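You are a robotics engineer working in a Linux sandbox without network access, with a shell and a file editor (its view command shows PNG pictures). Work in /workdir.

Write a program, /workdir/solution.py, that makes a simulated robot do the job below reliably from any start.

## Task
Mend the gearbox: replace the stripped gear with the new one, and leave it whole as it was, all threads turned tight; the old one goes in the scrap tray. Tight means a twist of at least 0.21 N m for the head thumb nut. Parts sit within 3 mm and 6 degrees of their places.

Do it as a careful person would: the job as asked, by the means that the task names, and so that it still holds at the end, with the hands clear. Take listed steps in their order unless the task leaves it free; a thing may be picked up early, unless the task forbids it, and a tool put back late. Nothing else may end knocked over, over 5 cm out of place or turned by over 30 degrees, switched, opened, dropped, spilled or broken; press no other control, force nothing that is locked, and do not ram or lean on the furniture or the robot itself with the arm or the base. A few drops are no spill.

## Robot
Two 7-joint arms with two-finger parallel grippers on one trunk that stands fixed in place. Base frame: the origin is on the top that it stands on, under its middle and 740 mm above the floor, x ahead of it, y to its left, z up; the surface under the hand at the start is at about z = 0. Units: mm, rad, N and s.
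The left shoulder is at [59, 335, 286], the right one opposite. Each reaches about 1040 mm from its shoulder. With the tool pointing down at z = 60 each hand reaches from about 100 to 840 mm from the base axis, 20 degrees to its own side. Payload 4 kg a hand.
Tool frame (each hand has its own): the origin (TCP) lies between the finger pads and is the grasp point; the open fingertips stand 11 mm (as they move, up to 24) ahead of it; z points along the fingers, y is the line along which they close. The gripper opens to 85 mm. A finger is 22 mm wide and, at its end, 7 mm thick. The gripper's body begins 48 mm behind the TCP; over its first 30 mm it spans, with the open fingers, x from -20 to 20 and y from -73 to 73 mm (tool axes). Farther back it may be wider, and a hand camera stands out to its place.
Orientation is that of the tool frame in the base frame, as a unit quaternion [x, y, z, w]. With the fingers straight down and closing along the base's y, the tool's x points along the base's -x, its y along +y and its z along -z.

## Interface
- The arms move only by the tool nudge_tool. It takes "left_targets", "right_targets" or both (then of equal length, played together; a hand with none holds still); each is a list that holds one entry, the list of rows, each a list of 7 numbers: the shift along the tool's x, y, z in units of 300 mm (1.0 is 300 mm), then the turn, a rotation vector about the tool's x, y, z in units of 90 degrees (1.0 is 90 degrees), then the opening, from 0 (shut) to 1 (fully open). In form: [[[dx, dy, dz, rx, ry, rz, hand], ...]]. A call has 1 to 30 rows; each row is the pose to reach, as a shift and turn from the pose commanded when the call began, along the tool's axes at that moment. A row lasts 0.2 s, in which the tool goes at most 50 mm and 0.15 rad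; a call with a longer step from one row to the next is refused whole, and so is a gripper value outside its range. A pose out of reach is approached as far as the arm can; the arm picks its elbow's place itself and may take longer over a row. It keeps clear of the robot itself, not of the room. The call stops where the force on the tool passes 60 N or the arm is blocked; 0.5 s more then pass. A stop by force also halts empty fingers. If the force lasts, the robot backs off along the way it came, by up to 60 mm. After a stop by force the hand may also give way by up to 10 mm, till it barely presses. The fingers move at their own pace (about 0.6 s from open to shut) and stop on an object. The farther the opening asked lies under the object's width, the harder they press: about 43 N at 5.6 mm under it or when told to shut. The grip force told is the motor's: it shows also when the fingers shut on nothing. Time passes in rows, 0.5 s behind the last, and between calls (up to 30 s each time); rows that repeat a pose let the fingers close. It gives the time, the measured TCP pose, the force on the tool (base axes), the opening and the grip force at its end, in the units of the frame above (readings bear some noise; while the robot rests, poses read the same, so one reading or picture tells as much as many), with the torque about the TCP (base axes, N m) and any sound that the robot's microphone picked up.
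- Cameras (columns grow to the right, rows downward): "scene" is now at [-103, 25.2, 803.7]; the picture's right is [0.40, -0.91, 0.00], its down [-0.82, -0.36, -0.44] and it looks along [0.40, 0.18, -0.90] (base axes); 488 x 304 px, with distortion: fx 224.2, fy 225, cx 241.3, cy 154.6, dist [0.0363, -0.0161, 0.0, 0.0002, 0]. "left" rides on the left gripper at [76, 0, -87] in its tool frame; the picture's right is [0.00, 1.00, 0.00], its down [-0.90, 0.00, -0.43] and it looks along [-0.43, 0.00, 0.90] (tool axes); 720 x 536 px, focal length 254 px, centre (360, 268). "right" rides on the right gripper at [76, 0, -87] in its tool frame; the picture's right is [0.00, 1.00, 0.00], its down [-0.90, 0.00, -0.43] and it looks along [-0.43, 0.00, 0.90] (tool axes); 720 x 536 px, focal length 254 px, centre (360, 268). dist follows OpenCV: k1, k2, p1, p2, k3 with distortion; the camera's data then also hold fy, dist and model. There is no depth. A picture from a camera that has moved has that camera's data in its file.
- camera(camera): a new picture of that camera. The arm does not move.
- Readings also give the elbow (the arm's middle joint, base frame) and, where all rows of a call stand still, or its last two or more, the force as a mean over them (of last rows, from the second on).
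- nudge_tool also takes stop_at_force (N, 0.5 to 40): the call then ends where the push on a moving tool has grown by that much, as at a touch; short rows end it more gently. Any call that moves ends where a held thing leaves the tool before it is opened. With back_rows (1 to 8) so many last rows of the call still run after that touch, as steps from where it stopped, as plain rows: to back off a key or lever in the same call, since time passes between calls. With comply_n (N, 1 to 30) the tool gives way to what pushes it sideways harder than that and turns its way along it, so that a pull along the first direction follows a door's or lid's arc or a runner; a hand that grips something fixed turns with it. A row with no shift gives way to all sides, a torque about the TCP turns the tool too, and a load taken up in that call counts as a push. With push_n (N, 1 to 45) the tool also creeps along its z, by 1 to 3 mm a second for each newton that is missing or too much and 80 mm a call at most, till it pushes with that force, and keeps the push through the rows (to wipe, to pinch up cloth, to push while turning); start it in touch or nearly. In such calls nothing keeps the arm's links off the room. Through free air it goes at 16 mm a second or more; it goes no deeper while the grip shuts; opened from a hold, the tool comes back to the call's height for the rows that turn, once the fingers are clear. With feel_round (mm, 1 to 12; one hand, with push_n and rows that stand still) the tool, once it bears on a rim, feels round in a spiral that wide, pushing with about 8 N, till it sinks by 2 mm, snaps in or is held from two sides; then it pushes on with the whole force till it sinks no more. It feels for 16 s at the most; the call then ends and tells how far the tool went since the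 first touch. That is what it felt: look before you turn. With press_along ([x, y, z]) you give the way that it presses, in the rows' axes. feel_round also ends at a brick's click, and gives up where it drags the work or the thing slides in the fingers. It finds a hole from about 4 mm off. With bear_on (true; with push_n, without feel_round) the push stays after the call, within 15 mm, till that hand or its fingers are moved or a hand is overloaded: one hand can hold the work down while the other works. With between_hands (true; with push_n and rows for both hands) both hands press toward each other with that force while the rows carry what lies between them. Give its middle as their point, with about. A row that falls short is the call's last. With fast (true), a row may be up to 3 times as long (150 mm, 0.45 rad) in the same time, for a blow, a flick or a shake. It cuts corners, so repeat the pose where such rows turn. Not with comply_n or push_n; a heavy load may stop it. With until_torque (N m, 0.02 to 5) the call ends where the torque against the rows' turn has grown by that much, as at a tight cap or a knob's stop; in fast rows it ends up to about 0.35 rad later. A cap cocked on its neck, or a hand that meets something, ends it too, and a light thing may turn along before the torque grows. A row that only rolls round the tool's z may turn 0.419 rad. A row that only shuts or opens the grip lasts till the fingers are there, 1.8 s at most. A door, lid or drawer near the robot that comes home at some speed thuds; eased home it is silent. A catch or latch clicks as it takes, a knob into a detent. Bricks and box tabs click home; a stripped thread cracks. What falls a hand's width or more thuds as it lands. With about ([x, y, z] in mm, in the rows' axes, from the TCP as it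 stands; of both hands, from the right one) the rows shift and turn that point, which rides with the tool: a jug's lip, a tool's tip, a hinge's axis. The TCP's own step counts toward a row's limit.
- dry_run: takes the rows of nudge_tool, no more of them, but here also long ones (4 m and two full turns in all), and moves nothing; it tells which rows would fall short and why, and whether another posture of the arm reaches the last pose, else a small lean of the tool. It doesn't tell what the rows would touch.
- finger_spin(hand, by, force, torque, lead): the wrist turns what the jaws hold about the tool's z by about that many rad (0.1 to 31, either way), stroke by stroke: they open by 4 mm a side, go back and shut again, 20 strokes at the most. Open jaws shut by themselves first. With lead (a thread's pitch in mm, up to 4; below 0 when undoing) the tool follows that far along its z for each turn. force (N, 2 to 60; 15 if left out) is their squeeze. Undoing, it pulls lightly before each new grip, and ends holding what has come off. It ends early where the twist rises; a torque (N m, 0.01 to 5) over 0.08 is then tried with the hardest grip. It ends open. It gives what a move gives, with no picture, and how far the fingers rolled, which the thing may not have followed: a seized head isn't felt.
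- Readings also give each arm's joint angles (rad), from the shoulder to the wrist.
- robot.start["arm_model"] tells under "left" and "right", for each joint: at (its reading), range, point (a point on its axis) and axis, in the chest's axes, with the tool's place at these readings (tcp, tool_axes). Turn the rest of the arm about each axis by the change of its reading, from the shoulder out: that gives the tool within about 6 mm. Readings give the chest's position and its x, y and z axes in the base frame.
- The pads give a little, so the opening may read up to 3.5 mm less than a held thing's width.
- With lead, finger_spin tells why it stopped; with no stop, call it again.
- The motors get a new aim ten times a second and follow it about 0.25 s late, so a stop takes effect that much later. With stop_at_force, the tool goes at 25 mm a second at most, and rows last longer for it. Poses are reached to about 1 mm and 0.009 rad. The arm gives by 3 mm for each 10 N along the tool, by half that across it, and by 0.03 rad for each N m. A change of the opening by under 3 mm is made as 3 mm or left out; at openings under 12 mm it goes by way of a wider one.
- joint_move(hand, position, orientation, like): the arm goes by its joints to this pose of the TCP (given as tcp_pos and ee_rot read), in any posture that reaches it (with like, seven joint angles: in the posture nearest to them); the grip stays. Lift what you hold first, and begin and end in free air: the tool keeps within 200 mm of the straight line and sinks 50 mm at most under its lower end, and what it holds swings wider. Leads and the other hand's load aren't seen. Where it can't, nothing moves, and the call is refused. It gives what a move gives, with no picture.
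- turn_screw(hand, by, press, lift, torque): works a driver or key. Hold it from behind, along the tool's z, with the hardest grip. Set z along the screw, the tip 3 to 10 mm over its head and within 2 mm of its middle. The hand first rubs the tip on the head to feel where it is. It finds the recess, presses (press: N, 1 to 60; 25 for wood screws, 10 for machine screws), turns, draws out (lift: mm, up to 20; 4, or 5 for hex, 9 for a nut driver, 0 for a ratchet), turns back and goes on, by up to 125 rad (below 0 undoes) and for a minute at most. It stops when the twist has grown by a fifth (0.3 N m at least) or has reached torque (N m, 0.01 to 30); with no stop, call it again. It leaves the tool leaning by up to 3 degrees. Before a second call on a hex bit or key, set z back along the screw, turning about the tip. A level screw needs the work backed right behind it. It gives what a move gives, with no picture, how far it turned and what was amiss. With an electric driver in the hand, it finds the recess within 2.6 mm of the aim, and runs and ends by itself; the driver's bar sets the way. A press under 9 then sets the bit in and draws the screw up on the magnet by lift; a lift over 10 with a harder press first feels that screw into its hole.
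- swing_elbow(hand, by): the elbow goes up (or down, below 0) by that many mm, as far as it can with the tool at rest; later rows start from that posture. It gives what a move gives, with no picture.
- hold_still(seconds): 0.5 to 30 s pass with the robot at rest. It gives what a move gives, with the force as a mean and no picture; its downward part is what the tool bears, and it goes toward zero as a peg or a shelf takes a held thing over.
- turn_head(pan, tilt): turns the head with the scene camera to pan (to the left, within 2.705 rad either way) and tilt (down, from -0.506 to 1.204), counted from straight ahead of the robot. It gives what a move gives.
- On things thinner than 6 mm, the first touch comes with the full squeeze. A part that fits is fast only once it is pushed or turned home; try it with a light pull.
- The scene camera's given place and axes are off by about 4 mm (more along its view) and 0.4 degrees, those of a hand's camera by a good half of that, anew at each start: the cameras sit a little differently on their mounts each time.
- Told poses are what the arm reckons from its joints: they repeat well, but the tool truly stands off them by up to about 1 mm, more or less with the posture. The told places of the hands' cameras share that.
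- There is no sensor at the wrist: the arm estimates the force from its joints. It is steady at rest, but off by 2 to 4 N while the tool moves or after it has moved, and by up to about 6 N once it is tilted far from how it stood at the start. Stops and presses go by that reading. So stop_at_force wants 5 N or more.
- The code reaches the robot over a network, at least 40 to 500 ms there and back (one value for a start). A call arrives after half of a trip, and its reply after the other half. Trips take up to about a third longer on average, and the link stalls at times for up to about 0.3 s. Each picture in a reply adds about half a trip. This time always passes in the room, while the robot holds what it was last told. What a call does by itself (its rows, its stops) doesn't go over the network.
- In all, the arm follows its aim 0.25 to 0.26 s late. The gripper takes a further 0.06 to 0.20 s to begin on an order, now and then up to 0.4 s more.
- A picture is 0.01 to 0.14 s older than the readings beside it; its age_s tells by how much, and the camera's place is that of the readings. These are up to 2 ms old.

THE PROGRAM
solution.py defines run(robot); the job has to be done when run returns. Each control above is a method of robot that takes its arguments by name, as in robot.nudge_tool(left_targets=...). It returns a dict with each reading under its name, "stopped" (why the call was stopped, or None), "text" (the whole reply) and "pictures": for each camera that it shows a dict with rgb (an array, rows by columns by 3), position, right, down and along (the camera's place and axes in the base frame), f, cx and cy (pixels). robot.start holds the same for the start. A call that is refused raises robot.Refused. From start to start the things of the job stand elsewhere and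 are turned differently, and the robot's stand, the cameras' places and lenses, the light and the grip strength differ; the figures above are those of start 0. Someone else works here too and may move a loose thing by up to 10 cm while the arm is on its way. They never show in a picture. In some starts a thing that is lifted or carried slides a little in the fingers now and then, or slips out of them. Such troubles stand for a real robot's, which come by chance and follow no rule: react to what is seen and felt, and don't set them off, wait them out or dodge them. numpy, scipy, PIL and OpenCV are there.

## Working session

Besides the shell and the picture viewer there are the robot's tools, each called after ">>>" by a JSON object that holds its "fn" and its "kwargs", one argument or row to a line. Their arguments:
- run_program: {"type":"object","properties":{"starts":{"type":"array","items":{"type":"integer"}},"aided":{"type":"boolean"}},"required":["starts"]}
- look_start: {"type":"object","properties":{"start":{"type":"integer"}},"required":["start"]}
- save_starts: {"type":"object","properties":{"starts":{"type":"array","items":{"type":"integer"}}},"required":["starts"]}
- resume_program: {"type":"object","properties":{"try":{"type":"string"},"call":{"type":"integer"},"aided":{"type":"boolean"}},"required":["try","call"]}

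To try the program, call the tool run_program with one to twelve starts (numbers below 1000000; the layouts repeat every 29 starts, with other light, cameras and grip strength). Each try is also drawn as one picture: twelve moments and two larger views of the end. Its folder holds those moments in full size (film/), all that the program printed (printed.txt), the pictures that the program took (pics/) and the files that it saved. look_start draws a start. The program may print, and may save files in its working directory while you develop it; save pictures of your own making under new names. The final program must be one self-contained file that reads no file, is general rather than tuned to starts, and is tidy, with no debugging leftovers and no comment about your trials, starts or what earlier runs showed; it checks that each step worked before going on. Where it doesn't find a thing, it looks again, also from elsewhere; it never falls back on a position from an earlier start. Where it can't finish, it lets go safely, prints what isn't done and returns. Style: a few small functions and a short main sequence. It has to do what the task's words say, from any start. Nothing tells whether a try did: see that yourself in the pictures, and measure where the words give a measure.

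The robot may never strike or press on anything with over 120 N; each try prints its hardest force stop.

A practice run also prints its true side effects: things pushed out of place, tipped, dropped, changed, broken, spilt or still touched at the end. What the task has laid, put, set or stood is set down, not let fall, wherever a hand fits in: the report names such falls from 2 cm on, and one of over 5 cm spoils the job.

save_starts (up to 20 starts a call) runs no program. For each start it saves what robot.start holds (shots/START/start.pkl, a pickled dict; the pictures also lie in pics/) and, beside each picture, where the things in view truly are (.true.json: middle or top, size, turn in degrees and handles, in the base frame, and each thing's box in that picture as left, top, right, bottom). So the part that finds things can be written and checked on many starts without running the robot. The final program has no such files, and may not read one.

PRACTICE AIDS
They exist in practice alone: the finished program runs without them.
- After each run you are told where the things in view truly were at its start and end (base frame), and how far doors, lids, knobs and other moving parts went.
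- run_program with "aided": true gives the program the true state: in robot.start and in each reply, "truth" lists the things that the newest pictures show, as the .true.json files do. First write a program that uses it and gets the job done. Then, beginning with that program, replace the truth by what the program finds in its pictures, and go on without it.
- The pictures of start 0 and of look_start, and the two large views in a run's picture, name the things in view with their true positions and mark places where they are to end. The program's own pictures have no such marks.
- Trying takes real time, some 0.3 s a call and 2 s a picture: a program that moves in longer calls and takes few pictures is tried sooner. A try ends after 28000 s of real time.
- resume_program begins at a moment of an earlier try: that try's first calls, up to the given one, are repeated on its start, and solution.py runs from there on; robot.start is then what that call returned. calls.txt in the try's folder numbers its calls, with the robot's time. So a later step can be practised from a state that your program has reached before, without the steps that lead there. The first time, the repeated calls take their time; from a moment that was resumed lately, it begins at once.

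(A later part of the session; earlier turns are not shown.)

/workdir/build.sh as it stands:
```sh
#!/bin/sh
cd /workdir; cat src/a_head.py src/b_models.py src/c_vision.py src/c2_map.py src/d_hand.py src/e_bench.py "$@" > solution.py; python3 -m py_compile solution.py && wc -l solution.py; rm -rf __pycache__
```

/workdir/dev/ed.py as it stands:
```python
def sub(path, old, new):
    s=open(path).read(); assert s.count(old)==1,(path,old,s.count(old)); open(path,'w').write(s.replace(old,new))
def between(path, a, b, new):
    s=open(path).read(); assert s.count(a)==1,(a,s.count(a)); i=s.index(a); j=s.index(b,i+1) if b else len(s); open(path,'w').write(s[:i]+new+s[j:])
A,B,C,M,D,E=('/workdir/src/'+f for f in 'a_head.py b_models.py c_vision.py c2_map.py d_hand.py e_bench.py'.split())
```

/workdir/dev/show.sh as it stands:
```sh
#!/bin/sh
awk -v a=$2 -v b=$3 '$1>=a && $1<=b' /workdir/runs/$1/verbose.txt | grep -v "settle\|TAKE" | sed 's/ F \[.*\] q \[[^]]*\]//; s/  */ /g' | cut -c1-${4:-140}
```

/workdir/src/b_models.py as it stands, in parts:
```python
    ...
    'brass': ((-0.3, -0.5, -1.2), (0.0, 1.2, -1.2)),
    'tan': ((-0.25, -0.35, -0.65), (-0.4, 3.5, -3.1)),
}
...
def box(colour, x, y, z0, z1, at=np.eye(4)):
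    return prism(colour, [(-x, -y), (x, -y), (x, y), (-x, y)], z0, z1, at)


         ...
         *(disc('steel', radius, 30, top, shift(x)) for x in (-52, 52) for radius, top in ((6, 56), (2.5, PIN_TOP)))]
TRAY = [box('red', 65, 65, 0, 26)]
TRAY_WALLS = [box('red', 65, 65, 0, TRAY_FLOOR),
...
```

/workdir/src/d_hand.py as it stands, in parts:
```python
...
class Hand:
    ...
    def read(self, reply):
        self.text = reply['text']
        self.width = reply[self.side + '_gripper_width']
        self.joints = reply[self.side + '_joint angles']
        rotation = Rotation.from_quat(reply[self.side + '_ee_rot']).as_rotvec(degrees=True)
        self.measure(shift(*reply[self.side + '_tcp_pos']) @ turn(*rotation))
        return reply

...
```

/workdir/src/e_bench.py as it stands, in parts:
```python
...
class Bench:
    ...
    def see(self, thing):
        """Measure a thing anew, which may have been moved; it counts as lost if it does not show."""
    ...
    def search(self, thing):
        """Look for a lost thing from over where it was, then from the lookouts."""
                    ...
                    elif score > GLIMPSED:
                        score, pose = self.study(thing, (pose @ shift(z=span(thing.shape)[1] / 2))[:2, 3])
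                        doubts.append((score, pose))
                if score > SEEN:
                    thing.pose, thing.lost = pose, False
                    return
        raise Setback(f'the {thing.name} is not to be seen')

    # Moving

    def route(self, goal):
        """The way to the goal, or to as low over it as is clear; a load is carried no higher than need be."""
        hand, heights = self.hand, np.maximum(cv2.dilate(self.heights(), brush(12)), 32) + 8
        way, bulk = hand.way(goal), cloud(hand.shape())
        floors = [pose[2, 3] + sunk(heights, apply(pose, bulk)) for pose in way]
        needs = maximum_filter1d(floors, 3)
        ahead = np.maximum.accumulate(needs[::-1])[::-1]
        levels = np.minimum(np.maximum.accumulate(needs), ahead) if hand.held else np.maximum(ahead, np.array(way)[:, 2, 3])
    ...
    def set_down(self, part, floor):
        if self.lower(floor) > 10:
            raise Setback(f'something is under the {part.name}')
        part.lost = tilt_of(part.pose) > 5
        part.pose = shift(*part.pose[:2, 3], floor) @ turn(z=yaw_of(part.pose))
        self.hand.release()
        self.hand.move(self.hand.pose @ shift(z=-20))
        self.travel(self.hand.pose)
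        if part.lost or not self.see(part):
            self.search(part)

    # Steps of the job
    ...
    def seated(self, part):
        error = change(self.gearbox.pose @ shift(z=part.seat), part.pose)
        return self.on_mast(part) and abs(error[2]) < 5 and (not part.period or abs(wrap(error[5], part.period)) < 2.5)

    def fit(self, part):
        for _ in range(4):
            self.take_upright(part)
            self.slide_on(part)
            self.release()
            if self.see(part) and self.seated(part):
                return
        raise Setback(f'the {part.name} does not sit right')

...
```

```bash
cd /workdir; python3 - <<'EOF'
exec(open('/workdir/dev/ed.py').read())
sub(B,"(-0.4, 3.5, -3.1)","(-0.6, 4.9, -4.3)")
sub(B,"TRAY = [box('red', 65, 65, 0, 26)]","TRAY = [box('red', 64.5, 64.5, 0, 25.5)]")
sub(E,"""        if part.lost or not self.see(part):
            self.search(part)
""","""        self.find(part)
""")
sub(E,"""    # Moving
""","""    def find(self, thing):
        if thing.lost or not self.see(thing):
            self.search(thing)

    # Moving
""")
sub(E,"""            if self.see(part) and self.seated(part):
""","""            self.find(part)
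            if self.seated(part):
""")
EOF
grep -h "track" runs/028_start9[0-7]/verbose.txt | awk '$3=="#0"||$3=="#1"||$3=="#2"||$3=="#3"' | awk '{print $4}' | tr '\n' ' '; echo; dev/show.sh 028_start97 560 660 | grep -v track | head -40
```

```text
0.46 1.00 0.87 0.53 1.00 0.17 0.73 0.99 0.36 0.68 0.27 0.61 1.00 0.98 0.64 0.99 0.19 0.78 0.04 0.38 0.70 0.27 0.54 1.00 0.98 0.74 0.99 0.45 0.84 0.24 0.40 0.76 0.28 0.09 1.00 0.87 0.27 0.99 0.32 0.80 0.99 0.21 0.67 0.26 0.04 1.00 0.95 0.68 1.00 0.57 0.80 0.26 0.19 0.67 0.24 0.11 1.00 0.98 0.73 1.00 0.19 0.77 0.30 0.18 0.72 0.28 0.05 1.00 0.97 0.31 1.00 0.54 0.78 0.19 0.18 0.71 0.29 0.70 1.00 0.98 0.62 1.00 0.18 0.79 0.37 0.39 0.69 0.30 
 564.2 . l [314.7 -83.9 95.5] h90 p30 w20.4 ['stopped in row 22 (left hand): the force on the tool changed by as much as was asked; the comm
 564.2 lower -> -0.8
 565.5 . l [314.6 -83.9 95.4] h90 p30 w32.4 
 568.0 . l [314.3 -83.9 175.6] h90 p30 w32.4 
 568.0 see shaft collar True [314. -90.1 68. ] y-120.1 t0 true [315.0, -90.0, 75.0] -111.0 tilt 0 ERR [-1. -0.1 0. ] 0.0
 568.0 FIT swash plate
 568.0 grip 0 lean 30
 570.5 . l [314.2 -83.9 175.6] h90 p30 w40.4 
 575.1 . l [ 159.5 -102.4 64.8] h31 p30 w40.4 
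 575.1 see swash plate True [ 154. -105.5 0. ] y-149.3 t0 true [152.0, -102.0, 9.0] -150.0 tilt 0 ERR [-0.6 0.8 0. ] 0.7
 577.6 . l [ 159.6 -102.4 64.8] h31 p30 w40.4 
 579.9 . l [ 159.3 -102.1 36.8] h31 p30 w40.4 
 581.2 . l [ 159.5 -102.4 37.2] h31 p30 w28.0 
 581.2 SLIDE_ON swash plate
 583.9 . l [ 225.9 -108.2 130.8] h60 p30 w0.0 ['stopped in row 9 (left hand): the held thing left the tool; the commanded pose is now the me
 583.9 Setback: the swash plate slipped out of the fingers
 583.9 LET_GO
 585.2 . l [ 226. -108.2 130.9] h59 p30 w12.0 
 587.6 . l [ 226.1 -107.8 300.3] h59 p30 w12.0 
 590.9 . l [290.1 199.9 330.3] h70 p28 w12.0 
 590.9 FIT swash plate
 590.9 SEARCH swash plate
 596.4 . l [ 221.9 -113.5 219.9] h90 p30 w12.0 
 603.4 . l [190.6 -17.9 89.9] h30 p30 w12.0 
 607.9 . l [300.6 -47.7 141.7] h30 p30 w12.0 
 612.6 . l [ 271.6 -156.8 95.5] h30 p30 w12.0 
 612.6 study #33 0.94 swash plate [213.6 -97.7] [ 202.9 -112.2 0. ] y111.5 t0 true [200.0, -109.0, 9.0] -129.0 tilt 0 ERR [ 7.6 -1.4 0. ] 0.
 612.6 grip 0 lean 30
 622.3 . l [ 271.1 -156.8 95.8] h30 p30 w40.0 
 625.5 . l [ 206.9 -107.2 64.4] h51 p30 w40.0 
 625.5 see swash plate True [ 203. -111.9 0. ] y112.0 t0 true [200.0, -109.0, 9.0] -129.0 tilt 0 ERR [ 7.7 -1. 0. ] 1.0
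 627.8 . l [ 206.9 -107.2 64.4] h52 p30 w40.0 
 630.1 . l [ 206.9 -106.7 36.2] h52 p30 w40.0 
 631.6 . l [ 206.9 -106.6 36.9] h52 p30 w28.0 
 631.6 SLIDE_ON swash plate
 635.3 . l [313.9 -83.5 187.3] h90 p30 w28.0 
 635.3 held [-0.7 -0.5 0.1 0. -0. -0.8] true [310.0, -90.0, 160.0] -91.0 tilt 0 ERR [ 6.5 4. -0.3] 0.2
 637.3 . l [313.7 -83.7 187.1] h91 p30 w28.0 
 637.3 LOWER
 642.2 . l [313.9 -84. 119. ] h91 p30 w28.0 ['stopped in row 19 (left hand): the force on the tool changed by as much as was asked; the comm
```

```bash
cd /workdir; ./build.sh && OMP_NUM_THREADS=1 timeout 300 python3 dev/mock.py | cut -c1-60; ./build.sh dev/harness.py dev/inject.py
```

```text
1145 solution.py
The gearbox is mended.
t 277 [('stripp', [-50.0, 372.0, -28.0, 0.0, 0.0, -45.0]), (
1255 solution.py
```

>>> {"fn": "run_program", "kwargs": {
  "starts": [58,59,60,61,62,63,64,65,66,67],
  "aided": true
}}

```text
start 58: the program ran to its end; ended at 557 s after 160 calls; force stops 0; side effects: none; picture: runs/029_start58/film.png
truly, at the start (base frame, mm): new gear middle [142.0, -9.0, 12.0], turned 178.0 degrees; bearing block middle [315.0, -90.0, 62.0], turned -90.0 degrees; swash plate middle [310.0, -90.0, 91.0], turned -90.0 degrees; rotor head middle [315.0, -90.0, 115.0], turned -90.0 degrees; head thumb nut middle [315.0, -90.0, 136.0], turned -90.0 degrees; stripped gear middle [315.0, -90.0, 44.0], turned -90.0 degrees; scrap tray top [265.0, 282.0, 4.0], turned 164.0 degrees; blue tool box lid middle [623.0, -445.0, 270.0], turned to -0.0 degrees (shut 0.0, open 100.0); leaflet middle [548.0, -24.0, 133.0], turned -90.0 degrees; blue tool box middle [631.0, -448.0, 115.0], turned 65.0 degrees; folded orange t-shirt middle [320.0, -473.0, 31.0],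 turned -89.0 degrees; scrap tray middle [265.0, 282.0, 13.0], turned 164.0 degrees; folded orange t-shirt middle [328.0, -468.0, 10.0], turned -91.0 degrees
truly, at the end (base frame, mm): new gear middle [142.0, -9.0, 12.0], turned 178.0 degrees; bearing block middle [315.0, -90.0, 62.0], turned -90.0 degrees; swash plate middle [310.0, -90.0, 91.0], turned -91.0 degrees; rotor head middle [423.0, -120.0, 15.0], turned -76.0 degrees; head thumb nut middle [171.0, -105.0, 7.0], turned 87.0 degrees; stripped gear middle [315.0, -90.0, 44.0], turned -90.0 degrees; scrap tray top [265.0, 282.0, 4.0], turned 164.0 degrees; scrap tray middle [265.0, 282.0, 13.0], turned 164.0 degrees; blue tool box lid middle [623.0, -445.0, 270.0], turned to -0.0 degrees (shut 0.0, open 100.0); folded orange t-shirt middle [320.0, -473.0, 31.0], turned -89.0 degrees; leaflet middle [551.0, -23.0, 133.0], turned -89.0 degrees; folded orange t-shirt middle [328.0, -468.0, 10.0], turned -91.0 degrees; blue tool box middle [631.0, -448.0, 115.0], turned 65.0 degrees
truly, parts that move: blue tool box lid turns from 0 (shut) to 100 (open) degrees: -0 at the start, -0 to -0 on the way, -0 at the end
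292 DROP rotor head from [ 24.6 -80.2 138. ] -> (array([108.2, -30.5,  15. ]), 180)
296 Setback: the rotor head slipped out of the fingers
391 Setback: the fingers cannot get at the rotor head
428 Setback: the fingers cannot get at the rotor head
465 Setback: the fingers cannot get at the rotor head
503 Setback: the fingers cannot get at the rotor head
540 Setback: the fingers cannot get at the rotor head
557 Not done: lay aside rotor head

start 59: the program ran to its end; ended at 1061 s after 361 calls; force stops 0; side effects: none; picture: runs/029_start59/film.png
truly, at the start (base frame, mm): new gear middle [116.0, 78.0, 12.0], turned -72.0 degrees; bearing block middle [265.0, -140.0, 62.0], turned -90.0 degrees; swash plate middle [260.0, -140.0, 91.0], turned -90.0 degrees; rotor head middle [265.0, -140.0, 115.0], turned -90.0 degrees; head thumb nut middle [265.0, -140.0, 136.0], turned -90.0 degrees; stripped gear middle [265.0, -140.0, 44.0], turned -90.0 degrees; scrap tray top [221.0, 270.0, 4.0], turned -95.0 degrees; leaflet middle [503.0, -84.0, 133.0], turned -82.0 degrees; scrap tray middle [221.0, 270.0, 13.0], turned -95.0 degrees
truly, at the end (base frame, mm): new gear middle [265.0, -140.0, 44.0], turned 69.0 degrees; bearing block middle [265.0, -141.0, 62.0], turned -90.0 degrees; swash plate middle [260.0, -140.0, 91.0], turned -90.0 degrees; rotor head middle [264.0, -140.0, 115.0], turned 90.0 degrees; head thumb nut middle [265.0, -140.0, 136.0], turned -5.0 degrees; stripped gear middle [222.0, 270.0, 16.0], turned -150.0 degrees; scrap tray top [221.0, 270.0, 4.0], turned -95.0 degrees; blue tool box lid middle [573.0, -495.0, 270.0], turned to -0.0 degrees (shut 0.0, open 100.0); scrap tray middle [221.0, 270.0, 13.0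], turned -95.0 degrees; folded orange t-shirt middle [270.0, -523.0, 31.0], turned -89.0 degrees; blue tool box middle [581.0, -498.0, 115.0], turned 65.0 degrees; folded orange t-shirt middle [278.0, -518.0, 10.0], turned -91.0 degrees; leaflet middle [503.0, -84.0, 133.0], turned -82.0 degrees
truly, parts that move: blue tool box lid turns from 0 (shut) to 100 (open) degrees: -0 at the start, -0 to -0 on the way, -0 at the end
303 DROP rotor head from [ 19.8 -66.  138. ] -> (array([ 102. , -152.5,   15. ]), 90)
309 Setback: the rotor head slipped out of the fingers
552 DROP new gear from [-73.7  11.5 130.1] -> (array([-74. ,  18.5,  18. ]), 9)
558 Setback: the new gear slipped out of the fingers
623 DROP new gear from [-53.4 107.8  52. ] -> (array([-53. , 128.5,  12. ]), 0)
629 Setback: the new gear slipped out of the fingers
1061 The gearbox is mended.

start 60: the program ran to its end; ended at 1343 s after 597 calls; force stops 0; side effects: rotor collar on the floor; picture: runs/029_start60/film.png
truly, at the start (base frame, mm): new gear middle [193.0, 65.0, 12.0], turned 178.0 degrees; bearing block middle [315.0, -90.0, 62.0], turned -90.0 degrees; swash plate middle [310.0, -90.0, 91.0], turned -90.0 degrees; rotor head middle [315.0, -90.0, 115.0], turned -90.0 degrees; head thumb nut middle [315.0, -90.0, 136.0], turned -90.0 degrees; stripped gear middle [315.0, -90.0, 44.0], turned -90.0 degrees; scrap tray top [253.0, 325.0, 4.0], turned -127.0 degrees; blue tool box lid middle [623.0, -445.0, 270.0], turned to -0.0 degrees (shut 0.0, open 100.0); leaflet middle [516.0, 22.0, 133.0], turned -77.0 degrees; blue tool box middle [631.0, -448.0, 115.0], turned 65.0 degrees; scrap tray middle [253.0, 325.0, 13.0], turned -127.0 degrees
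truly, at the end (base frame, mm): new gear middle [193.0, 65.0, 12.0], turned 178.0 degrees; bearing block middle [315.0, -90.0, 62.0], turned -90.0 degrees; swash plate middle [143.0, -102.0, 9.0], turned -127.0 degrees; rotor head middle [363.0, -250.0, 15.0], turned -93.0 degrees; head thumb nut middle [187.0, -42.0, 7.0], turned -136.0 degrees; stripped gear middle [315.0, -90.0, 44.0], turned -90.0 degrees; scrap tray top [253.0, 325.0, 4.0], turned -127.0 degrees; blue tool box lid middle [623.0, -445.0, 270.0], turned to -0.0 degrees (shut 0.0, open 100.0); scrap tray middle [253.0, 325.0, 13.0], turned -127.0 degrees; folded orange t-shirt middle [320.0, -473.0, 31.0], turned -89.0 degrees; folded orange t-shirt middle [328.0, -468.0, 10.0], turned -91.0 degrees; leaflet middle [591.0, 4.0, 133.0], turned -67.0 degrees; blue tool box middle [631.0, -448.0, 115.0], turned 65.0 degrees
truly, parts that move: blue tool box lid turns from 0 (shut) to 100 (open) degrees: -0 at the start, -0 to -0 on the way, -0 at the end
273 Setback: the thumb nut slipped out of the fingers
337 Setback: the rotor head slipped out of the fingers
396 DROP swash plate from [-149.1  -19.3   40. ] -> (array([-143.6,  -24.5,    9. ]), 0)
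401 Setback: the swash plate slipped out of the fingers
474 DROP shaft collar from [-62.4 -11.1 121.5] -> (array([-1214.6,  -760.5,  -730. ]), 90)
478 Setback: the shaft collar slipped out of the fingers
654 Setback: the shaft collar is not to be seen
830 Setback: the shaft collar is not to be seen
991 Setback: the shaft collar is not to be seen
1164 Setback: the shaft collar is not to be seen
1334 Setback: the shaft collar is not to be seen
1343 Not done: lay aside shaft collar

start 61: the program ran to its end; ended at 950 s after 330 calls; force stops 0; side effects: none; picture: runs/029_start61/film.png
truly, at the start (base frame, mm): new gear middle [166.0, -13.0, 12.0], turned 51.0 degrees; bearing block middle [315.0, -90.0, 62.0], turned -90.0 degrees; swash plate middle [310.0, -90.0, 91.0], turned -90.0 degrees; rotor head middle [315.0, -90.0, 115.0], turned -90.0 degrees; head thumb nut middle [315.0, -90.0, 136.0], turned -90.0 degrees; stripped gear middle [315.0, -90.0, 44.0], turned -90.0 degrees; scrap tray top [219.0, 324.0, 4.0], turned -64.0 degrees; leaflet middle [512.0, -36.0, 133.0], turned -84.0 degrees; blue tool box lid middle [623.0, -445.0, 270.0], turned to -0.0 degrees (shut 0.0, open 100.0); blue tool box middle [631.0, -448.0, 115.0], turned 65.0 degrees; scrap tray middle [219.0, 324.0, 13.0], turned -64.0 degrees; folded orange t-shirt middle [320.0, -473.0, 31.0], turned -89.0 degrees
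truly, at the end (base frame, mm): new gear middle [315.0, -91.0, 44.0], turned 126.0 degrees; bearing block middle [315.0, -90.0, 62.0], turned -90.0 degrees; swash plate middle [318.0, -95.0, 91.0], turned 30.0 degrees; rotor head middle [315.0, -90.0, 115.0], turned -90.0 degrees; head thumb nut middle [315.0, -90.0, 136.0], turned 62.0 degrees; stripped gear middle [220.0, 324.0, 16.0], turned -120.0 degrees; scrap tray top [219.0, 324.0, 4.0], turned -64.0 degrees; blue tool box lid middle [623.0, -445.0, 270.0], turned to -0.0 degrees (shut 0.0, open 100.0); scrap tray middle [219.0, 324.0, 13.0], turned -64.0 degrees; folded orange t-shirt middle [320.0, -473.0, 31.0], turned -89.0 degrees; leaflet middle [512.0, -36.0, 133.0], turned -84.0 degrees; folded orange t-shirt middle [328.0, -468.0, 10.0], turned -91.0 degrees; blue tool box middle [631.0, -448.0, 115.0], turned 65.0 degrees
truly, parts that move: blue tool box lid turns from 0 (shut) to 100 (open) degrees: -0 at the start, -0 to -0 on the way, -0 at the end
319 DROP swash plate from [-66.6  32.6 105.4] -> (array([-90.7, -17.4,   9. ]), 180)
323 Setback: the swash plate slipped out of the fingers
370 DROP swash plate from [-57.2  64.9  85.7] -> (array([-57.7, 121.6,   9. ]), 0)
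374 Setback: the swash plate slipped out of the fingers
592 DROP shaft collar from [-24.6 -10.1 150. ] -> (array([-85.7, -98.4,  10. ]), 90)
597 Setback: the shaft collar slipped out of the fingers
950 The gearbox is mended.

start 62: the program ran to its end; ended at 1124 s after 408 calls; force stops 0; side effects: none; picture: runs/029_start62/film.png
truly, at the start (base frame, mm): new gear middle [167.0, 193.0, 12.0], turned 156.0 degrees; bearing block middle [315.0, -90.0, 62.0], turned -90.0 degrees; swash plate middle [310.0, -90.0, 91.0], turned -90.0 degrees; rotor head middle [315.0, -90.0, 115.0], turned -90.0 degrees; head thumb nut middle [315.0, -90.0, 136.0], turned -90.0 degrees; stripped gear middle [315.0, -90.0, 44.0], turned -90.0 degrees; scrap tray top [315.0, 352.0, 4.0], turned -87.0 degrees; leaflet middle [527.0, 138.0, 133.0], turned -86.0 degrees; blue tool box lid middle [623.0, -445.0, 270.0], turned to -0.0 degrees (shut 0.0, open 100.0); scrap tray middle [315.0, 352.0, 13.0], turned -87.0 degrees
truly, at the end (base frame, mm): new gear middle [315.0, -90.0, 44.0], turned -114.0 degrees; bearing block middle [315.0, -91.0, 62.0], turned -90.0 degrees; swash plate middle [310.0, -90.0, 91.0], turned -90.0 degrees; rotor head middle [315.0, -90.0, 115.0], turned -90.0 degrees; head thumb nut middle [315.0, -90.0, 136.0], turned 60.0 degrees; stripped gear middle [314.0, 354.0, 16.0], turned -120.0 degrees; scrap tray top [315.0, 352.0, 4.0], turned -87.0 degrees; blue tool box lid middle [623.0, -445.0, 270.0], turned to -0.0 degrees (shut 0.0, open 100.0); leaflet middle [546.0, 132.0, 133.0], turned -81.0 degrees; scrap tray middle [315.0, 352.0, 13.0], turned -87.0 degrees; folded orange t-shirt middle [320.0, -473.0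, 31.0], turned -89.0 degrees; folded orange t-shirt middle [328.0, -468.0, 10.0], turned -91.0 degrees; blue tool box middle [631.0, -448.0, 115.0], turned 65.0 degrees
truly, parts that move: blue tool box lid turns from 0 (shut) to 100 (open) degrees: -0 at the start, -0 to -0 on the way, -0 at the end
378 DROP bearing block from [ 64.8 -80.9  81.6] -> (array([119.5, -81.1,   6. ]), 180)
382 Setback: the bearing block slipped out of the fingers
433 DROP bearing block from [   4.  -158.2   40. ] -> (array([  10.5, -132.1,   19. ]), 90)
438 Setback: the bearing block slipped out of the fingers
680 DROP bearing block from [  50.8 -124.5   55.2] -> (array([   3.5, -142.1,    6. ]), 180)
684 Setback: the bearing block slipped out of the fingers
1124 The gearbox is mended.

start 63: the program ran to its end; ended at 1127 s after 369 calls; force stops 0; side effects: helicopter was pushed out of place; picture: runs/029_start63/film.png
truly, at the start (base frame, mm): new gear middle [158.0, 120.0, 12.0], turned -50.0 degrees; bearing block middle [265.0, -90.0, 62.0], turned -90.0 degrees; swash plate middle [260.0, -90.0, 91.0], turned -90.0 degrees; rotor head middle [265.0, -90.0, 115.0], turned -90.0 degrees; head thumb nut middle [265.0, -90.0, 136.0], turned -90.0 degrees; stripped gear middle [265.0, -90.0, 44.0], turned -90.0 degrees; scrap tray top [241.0, 279.0, 4.0], turned -95.0 degrees; tail rotor middle [570.0, 124.0, 541.0], turned to -0.0 degrees (shut 0.0, open 360.0); leaflet middle [492.0, -9.0, 133.0], turned -91.0 degrees; scrap tray middle [241.0, 279.0, 13.0], turned -95.0 degrees; blue tool box lid middle [573.0, -445.0, 270.0], turned to -0.0 degrees (shut 0.0, open 100.0)
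truly, at the end (base frame, mm): new gear middle [265.0, -90.0, 44.0], turned 78.0 degrees; bearing block middle [265.0, -91.0, 62.0], turned -90.0 degrees; swash plate middle [259.0, -90.0, 91.0], turned -90.0 degrees; rotor head middle [265.0, -90.0, 115.0], turned -91.0 degrees; head thumb nut middle [265.0, -90.0, 136.0], turned -52.0 degrees; stripped gear middle [242.0, 281.0, 16.0], turned -135.0 degrees; scrap tray top [241.0, 279.0, 4.0], turned -95.0 degrees; blue tool box lid middle [573.0, -445.0, 270.0], turned to -0.0 degrees (shut 0.0, open 100.0); scrap tray middle [241.0, 279.0, 13.0], turned -95.0 degrees; tail rotor middle [575.0, 249.0, 541.0], turned to -0.0 degrees (shut 0.0, open 360.0); leaflet middle [500.0, -8.0, 133.0], turned -89.0 degrees; folded orange t-shirt middle [270.0, -473.0, 31.0], turned -89.0 degrees; blue tool box middle [581.0, -448.0, 115.0], turned 65.0 degrees; folded orange t-shirt middle [278.0, -468.0, 10.0], turned -91.0 degrees
truly, parts that move: tail rotor turns from 0 (shut) to 360 (open) degrees: -0 at the start, -0 to -0 on the way, -0 at the end; blue tool box lid turns from 0 (shut) to 100 (open) degrees: -0 at the start, -0 to -0 on the way, -0 at the end
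314 DROP rotor head from [  42.5 -141.3   40. ] -> (array([ 112.6, -132.8,   15. ]), 180)
320 Setback: the rotor head slipped out of the fingers
377 DROP rotor head from [  86.1 -111.    90.4] -> (array([  72.6, -149.8,   15. ]), 90)
383 Setback: the rotor head slipped out of the fingers
563 Setback: the bearing block slipped out of the fingers
662 DROP new gear from [-112.1   83.1   40.2] -> (array([-115.4,  106.2,   21. ]), 14)
668 Setback: the new gear slipped out of the fingers
1126 The gearbox is mended.

start 64: the program ran to its end; ended at 923 s after 310 calls; force stops 0; side effects: none; picture: runs/029_start64/film.png
truly, at the start (base frame, mm): new gear middle [172.0, 34.0, 12.0], turned -131.0 degrees; bearing block middle [315.0, -140.0, 62.0], turned -90.0 degrees; swash plate middle [310.0, -140.0, 91.0], turned -90.0 degrees; rotor head middle [315.0, -140.0, 115.0], turned -90.0 degrees; head thumb nut middle [315.0, -140.0, 136.0], turned -90.0 degrees; stripped gear middle [315.0, -140.0, 44.0], turned -90.0 degrees; scrap tray top [288.0, 285.0, 4.0], turned -73.0 degrees; tail rotor middle [620.0, 75.0, 541.0], turned to -0.0 degrees (shut 0.0, open 360.0); leaflet middle [556.0, -64.0, 133.0], turned -81.0 degrees; blue tool box lid middle [623.0, -495.0, 270.0], turned to -0.0 degrees (shut 0.0, open 100.0); blue tool box middle [631.0, -498.0, 115.0], turned 65.0 degrees; scrap tray middle [288.0, 285.0, 13.0], turned -73.0 degrees
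truly, at the end (base frame, mm): new gear middle [315.0, -140.0, 44.0], turned -10.0 degrees; bearing block middle [315.0, -140.0, 62.0], turned -90.0 degrees; swash plate middle [310.0, -140.0, 91.0], turned -90.0 degrees; rotor head middle [316.0, -140.0, 115.0], turned 91.0 degrees; head thumb nut middle [315.0, -140.0, 136.0], turned 70.0 degrees; stripped gear middle [290.0, 286.0, 16.0], turned -135.0 degrees; scrap tray top [288.0, 285.0, 4.0], turned -73.0 degrees; scrap tray middle [288.0, 285.0, 13.0], turned -73.0 degrees; blue tool box lid middle [623.0, -495.0, 270.0], turned to -0.0 degrees (shut 0.0, open 100.0); folded orange t-shirt middle [320.0, -523.0, 31.0], turned -89.0 degrees; tail rotor middle [620.0, 75.0, 541.0], turned to -0.0 degrees (shut 0.0, open 360.0); folded orange t-shirt middle [329.0, -518.0, 10.0], turned -91.0 degrees; blue tool box middle [631.0, -498.0, 115.0], turned 65.0 degrees; leaflet middle [556.0, -64.0, 133.0], turned -81.0 degrees
truly, parts that move: tail rotor turns from 0 (shut) to 360 (open) degrees: -0 at the start, -0 to -0 on the way, -0 at the end; blue tool box lid turns from 0 (shut) to 100 (open) degrees: -0 at the start, -0 to -0 on the way, -0 at the end
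294 DROP rotor head from [  3.2  -9.7 150.1] -> (array([ -0.6,   0.5, 115. ]), 0)
298 Setback: the rotor head slipped out of the fingers
331 DROP rotor head from [ 28.4 -94.6  96. ] -> (array([  88.4, -110.5,   15. ]), 0)
335 Setback: the rotor head slipped out of the fingers
526 DROP new gear from [-97.5  45.8  53.3] -> (array([-104.6,   63.5,   22. ]), 17)
530 Setback: the new gear slipped out of the fingers
923 The gearbox is mended.

start 65: the program ran to its end; ended at 861 s after 287 calls; force stops 0; side effects: none; picture: runs/029_start65/film.png
truly, at the start (base frame, mm): new gear middle [195.0, 69.0, 12.0], turned -61.0 degrees; bearing block middle [265.0, -140.0, 62.0], turned -90.0 degrees; swash plate middle [260.0, -140.0, 91.0], turned -90.0 degrees; rotor head middle [265.0, -140.0, 115.0], turned -90.0 degrees; head thumb nut middle [265.0, -140.0, 136.0], turned -90.0 degrees; stripped gear middle [265.0, -140.0, 44.0], turned -90.0 degrees; scrap tray top [248.0, 261.0, 4.0], turned -95.0 degrees; tail rotor middle [570.0, 75.0, 541.0], turned to -0.0 degrees (shut 0.0, open 360.0); leaflet middle [535.0, -75.0, 133.0], turned -86.0 degrees; blue tool box lid middle [573.0, -495.0, 270.0], turned to -0.0 degrees (shut 0.0, open 100.0); blue tool box middle [581.0, -498.0, 115.0], turned 65.0 degrees; scrap tray middle [248.0, 261.0, 13.0], turned -95.0 degrees
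truly, at the end (base frame, mm): new gear middle [265.0, -140.0, 44.0], turned 30.0 degrees; bearing block middle [25.0, -255.0, 6.0], turned 49.0 degrees; shaft collar middle [137.0, -188.0, 7.0], turned -120.0 degrees; swash plate middle [119.0, -104.0, 9.0], turned -150.0 degrees; rotor head middle [313.0, -301.0, 15.0], turned -90.0 degrees; head thumb nut middle [153.0, -45.0, 7.0], turned 0.0 degrees; stripped gear middle [252.0, 262.0, 16.0], turned -121.0 degrees; scrap tray top [248.0, 261.0, 4.0], turned -95.0 degrees; blue tool box lid middle [573.0, -495.0, 270.0], turned to -0.0 degrees (shut 0.0, open 100.0); scrap tray middle [248.0, 261.0, 13.0], turned -95.0 degrees; tail rotor middle [570.0, 75.0, 541.0], turned to -0.0 degrees (shut 0.0, open 360.0); folded orange t-shirt middle [270.0, -523.0, 31.0], turned -89.0 degrees; blue tool box middle [581.0, -498.0, 115.0], turned 65.0 degrees; folded orange t-shirt middle [279.0, -518.0, 10.0], turned -91.0 degrees; leaflet middle [535.0, -75.0, 133.0], turned -86.0 degrees
truly, parts that move: tail rotor turns from 0 (shut) to 360 (open) degrees: -0 at the start, -0 to -0 on the way, -0 at the end; blue tool box lid turns from 0 (shut) to 100 (open) degrees: -0 at the start, -0 to -0 on the way, -0 at the end
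454 DROP stripped gear from [ 14.3 272.8  40. ] -> (array([ 19.7, 240.3,  12. ]), 0)
460 Setback: the stripped gear slipped out of the fingers
565 DROP bearing block from [ -35.6 -104.1  102. ] -> (array([ -40.3, -122.7,   20. ]), 13)
572 Setback: the bearing block slipped out of the fingers
655 DROP bearing block from [-17.8 -42.7 150. ] -> (array([-240.3, -114.7,    6. ]), 180)
661 Setback: the bearing block slipped out of the fingers
718 Setback: the fingers cannot get at the bearing block
760 Setback: the fingers cannot get at the bearing block
802 Setback: the fingers cannot get at the bearing block
845 Setback: the fingers cannot get at the bearing block
860 Not done: fit bearing block

start 66: the program ran to its end; ended at 970 s after 341 calls; force stops 0; side effects: none; picture: runs/029_start66/film.png
truly, at the start (base frame, mm): new gear middle [234.0, 67.0, 12.0], turned 27.0 degrees; bearing block middle [265.0, -140.0, 62.0], turned -90.0 degrees; swash plate middle [260.0, -140.0, 91.0], turned -90.0 degrees; rotor head middle [265.0, -140.0, 115.0], turned -90.0 degrees; head thumb nut middle [265.0, -140.0, 136.0], turned -90.0 degrees; stripped gear middle [265.0, -140.0, 44.0], turned -90.0 degrees; scrap tray top [257.0, 293.0, 4.0], turned -110.0 degrees; leaflet middle [544.0, -91.0, 133.0], turned -96.0 degrees; blue tool box lid middle [573.0, -495.0, 270.0], turned to -0.0 degrees (shut 0.0, open 100.0); scrap tray middle [257.0, 293.0, 13.0], turned -110.0 degrees; blue tool box middle [581.0, -498.0, 115.0], turned 65.0 degrees
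truly, at the end (base frame, mm): new gear middle [265.0, -140.0, 44.0], turned 103.0 degrees; bearing block middle [265.0, -140.0, 62.0], turned -90.0 degrees; swash plate middle [260.0, -140.0, 91.0], turned -90.0 degrees; rotor head middle [266.0, -140.0, 115.0], turned -90.0 degrees; head thumb nut middle [265.0, -140.0, 136.0], turned 65.0 degrees; stripped gear middle [260.0, 294.0, 16.0], turned -134.0 degrees; scrap tray top [257.0, 293.0, 4.0], turned -110.0 degrees; blue tool box lid middle [573.0, -495.0, 270.0], turned to -0.0 degrees (shut 0.0, open 100.0); scrap tray middle [257.0, 293.0, 13.0], turned -110.0 degrees; folded orange t-shirt middle [270.0, -523.0, 31.0], turned -89.0 degrees; blue tool box middle [581.0, -498.0, 115.0], turned 65.0 degrees; folded orange t-shirt middle [279.0, -518.0, 10.0], turned -91.0 degrees
truly, parts that move: blue tool box lid turns from 0 (shut) to 100 (open) degrees: -0 at the start, -0 to -0 on the way, -0 at the end
303 DROP rotor head from [ 28.3 -93.5  96. ] -> (array([ 35.8, -80.7,  26. ]), 20)
307 Setback: the rotor head slipped out of the fingers
415 DROP shaft collar from [-108.4   69.7   40. ] -> (array([-96.2,  -6.7,   7. ]), 180)
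419 Setback: the shaft collar slipped out of the fingers
458 DROP shaft collar from [-108.4    9.6   69.9] -> (array([-105.2,    4.3,   11. ]), 153)
462 Setback: the shaft collar slipped out of the fingers
970 The gearbox is mended.

start 67: the program ran to its end; ended at 525 s after 134 calls; force stops 0; side effects: none; picture: runs/029_start67/film.png
truly, at the start (base frame, mm): new gear middle [237.0, 63.0, 12.0], turned 94.0 degrees; bearing block middle [265.0, -140.0, 62.0], turned -90.0 degrees; swash plate middle [260.0, -140.0, 91.0], turned -90.0 degrees; rotor head middle [265.0, -140.0, 115.0], turned -90.0 degrees; head thumb nut middle [265.0, -140.0, 136.0], turned -90.0 degrees; stripped gear middle [265.0, -140.0, 44.0], turned -90.0 degrees; scrap tray top [288.0, 229.0, 4.0], turned 29.0 degrees; blue tool box lid middle [573.0, -495.0, 270.0], turned to -0.0 degrees (shut 0.0, open 100.0); blue tool box middle [581.0, -498.0, 115.0], turned 65.0 degrees; leaflet middle [517.0, 24.0, 133.0], turned -87.0 degrees; scrap tray middle [288.0, 229.0, 13.0], turned 29.0 degrees
truly, at the end (base frame, mm): new gear middle [237.0, 63.0, 12.0], turned 94.0 degrees; bearing block middle [265.0, -140.0, 62.0], turned -89.0 degrees; swash plate middle [260.0, -139.0, 91.0], turned -91.0 degrees; rotor head middle [413.0, -343.0, 15.0], turned -169.0 degrees; head thumb nut middle [153.0, -76.0, 7.0], turned 1.0 degrees; stripped gear middle [265.0, -140.0, 44.0], turned -90.0 degrees; scrap tray top [288.0, 229.0, 4.0], turned 29.0 degrees; blue tool box lid middle [573.0, -495.0, 270.0], turned to -0.0 degrees (shut 0.0, open 100.0); scrap tray middle [288.0, 229.0, 13.0], turned 29.0 degrees; tail rotor middle [587.0, 179.0, 541.0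], turned to -0.0 degrees (shut 0.0, open 360.0); leaflet middle [517.0, 24.0, 133.0], turned -87.0 degrees; folded orange t-shirt middle [270.0, -523.0, 31.0], turned -89.0 degrees; blue tool box middle [581.0, -498.0, 115.0], turned 65.0 degrees; folded orange t-shirt middle [279.0, -518.0, 10.0], turned -91.0 degrees
truly, parts that move: blue tool box lid turns from 0 (shut) to 100 (open) degrees: -0 at the start, -0 to -0 on the way, -0 at the end; tail rotor turns from 0 (shut) to 360 (open) degrees: -0 at the start, -0 to -0 on the way, -0 at the end
302 DROP rotor head from [ 23.8 -79.3 138. ] -> (array([ 147.8, -202.9,   15. ]), 90)
306 Setback: the rotor head slipped out of the fingers
335 Setback: the fingers cannot get at the rotor head
378 Setback: the fingers cannot get at the rotor head
420 Setback: the fingers cannot get at the rotor head
464 Setback: the fingers cannot get at the rotor head
505 Setback: the fingers cannot get at the rotor head
525 Not done: lay aside rotor head
```

```bash
cd /workdir; grep -H "leant" runs/029_*/verbose.txt runs/028_*/verbose.txt | sed 's/ F \[[^q]*\] q/ q/; s/  */ /g; s/runs.//; s/.verbose.txt//' | cut -c1-170 | head -30; dev/show.sh 029_start67 306 336 | grep -v track; dev/show.sh 029_start58 296 392 | grep -v track; python3 dev/arm.py 029_start63 029_start67 029_start60
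```

```text
029_start63: 392.8 . l [290. 200.1 330.1] h70 p28 w12.0 q [ 0.2 -0. 0.2 2. -0.4 1.4 2. ] ['the left forearm leant on something, up to 11 N']
029_start67: 356.6 . l [290.1 200.2 330.1] h70 p28 w23.9 q [ 0.1 -0. 0.1 1.9 -0.4 1.4 2. ] ['the left forearm leant on something, up to 7 N']
029_start67: 398.9 . l [290.2 199.9 330.5] h70 p28 w36.0 q [ 0.1 -0. 0.2 1.9 -0.4 1.4 2. ] ['the left forearm leant on something, up to 5 N']
029_start67: 483.8 . l [290.1 200.3 330.2] h70 p28 w59.9 q [ 0.1 -0. 0.2 2. -0.5 1.4 2.1] ['the left forearm leant on something, up to 10 N']
 306.5 . l [ 291.3 -220.4 149.8] h90 p30 w0.0 
 306.5 Setback: the rotor head slipped out of the fingers
 306.5 LET_GO
 307.6 . l [ 291.4 -220.4 149.7] h90 p30 w12.1 
 309.6 . l [ 291. -218.8 300.6] h90 p30 w12.1 
 314.9 . l [289.8 199.7 330.3] h70 p28 w12.1 
 314.9 LAY_ASIDE rotor head
 314.9 SEARCH rotor head
 320.2 . l [ 312.3 -159.7 235.3] h87 p30 w12.1 
 322.0 . l [ 289.2 -227. 221.8] h89 p30 w12.1 
 329.1 . l [ 329.8 -345. 91.4] h105 p30 w12.1 
 332.3 . l [ 386.4 -246.5 90.2] h105 p30 w12.1 
 335.4 . l [ 484.6 -303.1 90.1] h105 p30 w12.1 
 335.4 study #11 0.92 rotor head [ 414. -342.7] [ 410.5 -327.7 15.7] y-168.9 t91 true [413.0, -343.0, 15.0] -169.0 tilt 90 ERR [0.3 0.6 0.4]
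 335.4 Setback: the fingers cannot get at the rotor head
 335.4 LET_GO
 296.0 . l [ 341.2 -170.2 149.6] h90 p30 w0.0 
 296.0 Setback: the rotor head slipped out of the fingers
 296.0 LET_GO
 297.0 . l [ 341.2 -170.2 149.6] h90 p30 w11.9 
 299.0 . l [ 342. -169.6 300.2] h90 p30 w11.9 
 303.2 . l [289.9 200. 330.2] h70 p28 w11.9 
 303.2 LAY_ASIDE rotor head
 303.2 SEARCH rotor head
 308.5 . l [ 342.8 -164.7 222.9] h89 p30 w11.9 
 309.7 . l [ 340.6 -176.4 219.9] h90 p30 w11.9 
 316.2 . l [ 252.4 -126.2 116.6] h75 p30 w11.9 
 319.6 . l [349.7 -69.1 165.2] h75 p30 w11.9 
 323.2 . l [ 406.8 -167.5 89.9] h75 p30 w11.9 
 323.2 study #11 0.37 rotor head [ 324.3 -165.7] [ 316.1 -160.6 24.7] y0.1 t175 true [423.0, -120.0, 15.0] -76.0 tilt 180 ERR [-105.9 -41.3 
 337.2 . l [ 340.9 -176.5 220. ] h0 p30 w11.9 
 344.6 . l [240.1 -23.9 89.9] h30 p30 w11.9 
 347.8 . l [349.7 -52.8 121.2] h30 p30 w11.9 
 351.8 . l [ 319.8 -161.8 116.2] h30 p30 w11.9 
 351.8 study #15 0.42 rotor head [ 262.9 -102.5] [263.3 -96.7 5.3] y84.9 t21 true [423.0, -120.0, 15.0] -76.0 tilt 180 ERR [-159.9 17.9 4.3]
 368.4 . l [302.8 126. 261.2] h57 p29 w11.9 
 370.9 . l [288.9 199.2 329.7] h70 p28 w11.9 
 382.8 . l [ 341.1 -103.1 176.3] h103 p30 w11.9 
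 383.9 . l [ 337.3 -118.3 150. ] h105 p30 w11.9 
 387.3 . l [394.2 -20.8 90.1] h105 p30 w11.9 
 390.7 . l [491.5 -77.3 146.2] h105 p30 w11.9 
 390.7 study #19 0.96 rotor head [ 419.9 -117.2] [ 422.4 -119.3 30.6] y104.0 t180 true [423.0, -120.0, 15.0] -76.0 tilt 180 ERR [-0.5 0.7 0.
 390.7 Setback: the fingers cannot get at the rotor head
 390.7 LET_GO
029_start63 701.2 tcp [161.  16.  68.] h 3 p 44 elbow [398. 233. 517.] wrist [400.  20. 285.] [ 0.3  1.  -0.7  1.8 -0.   1.   2.2]  
029_start63 542.1 tcp [126.  20.  28.] h -30 p 30 elbow [391. 158. 481.] wrist [269. -46. 275.] [ 0.5  1.1 -0.9  1.9  0.5  1.   2. ]  ['stopped in row 12 (left hand): the force on the tool chan
029_start63 456.1 tcp [  74. -194.   32.] h -30 p 60 elbow [386. 115. 442.] wrist [222.  47. 183.] [ 0.6  1.2 -0.6  2.2  0.7 -0.7  2.2]  ['stopped in row 12 (left hand): the force on the tool chan
029_start67 335.4 tcp [ 485. -303.   90.] h 105 p 30 elbow [284.  56. 513.] wrist [ 448. -161.  355.] [ 0.9  1.   0.   1.1 -0.4  0.6  0.7]  
029_start67 378.3 tcp [ 485. -303.   90.] h 105 p 30 elbow [284.  56. 513.] wrist [ 448. -161.  355.] [ 0.9  1.   0.   1.1 -0.4  0.6  0.7]  
029_start67 420.5 tcp [ 486. -303.   90.] h 105 p 30 elbow [284.  56. 513.] wrist [ 448. -161.  355.] [ 0.9  1.   0.   1.1 -0.4  0.6  0.7]  
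029_start60 1329.9 tcp [365. -51.  98.] h 45 p 30 elbow [432. 339. 482.] wrist [486.  56. 356.] [-0.   1.1 -1.1  1.6  0.5  0.9  1.3]  
029_start60 1164.1 tcp [ 368. -166.   97.] h 45 p 30 elbow [418. 228. 482.] wrist [482. -62. 379.] [ 0.3  1.1 -1.   1.3  0.4  0.9  1.3]  
029_start60 1210.5 tcp [362.   2.  89.] h 45 p 30 elbow [409. 373. 518.] wrist [489. 114. 359.] [-0.1  1.  -1.   1.7  0.3  0.8  1.5]  
```

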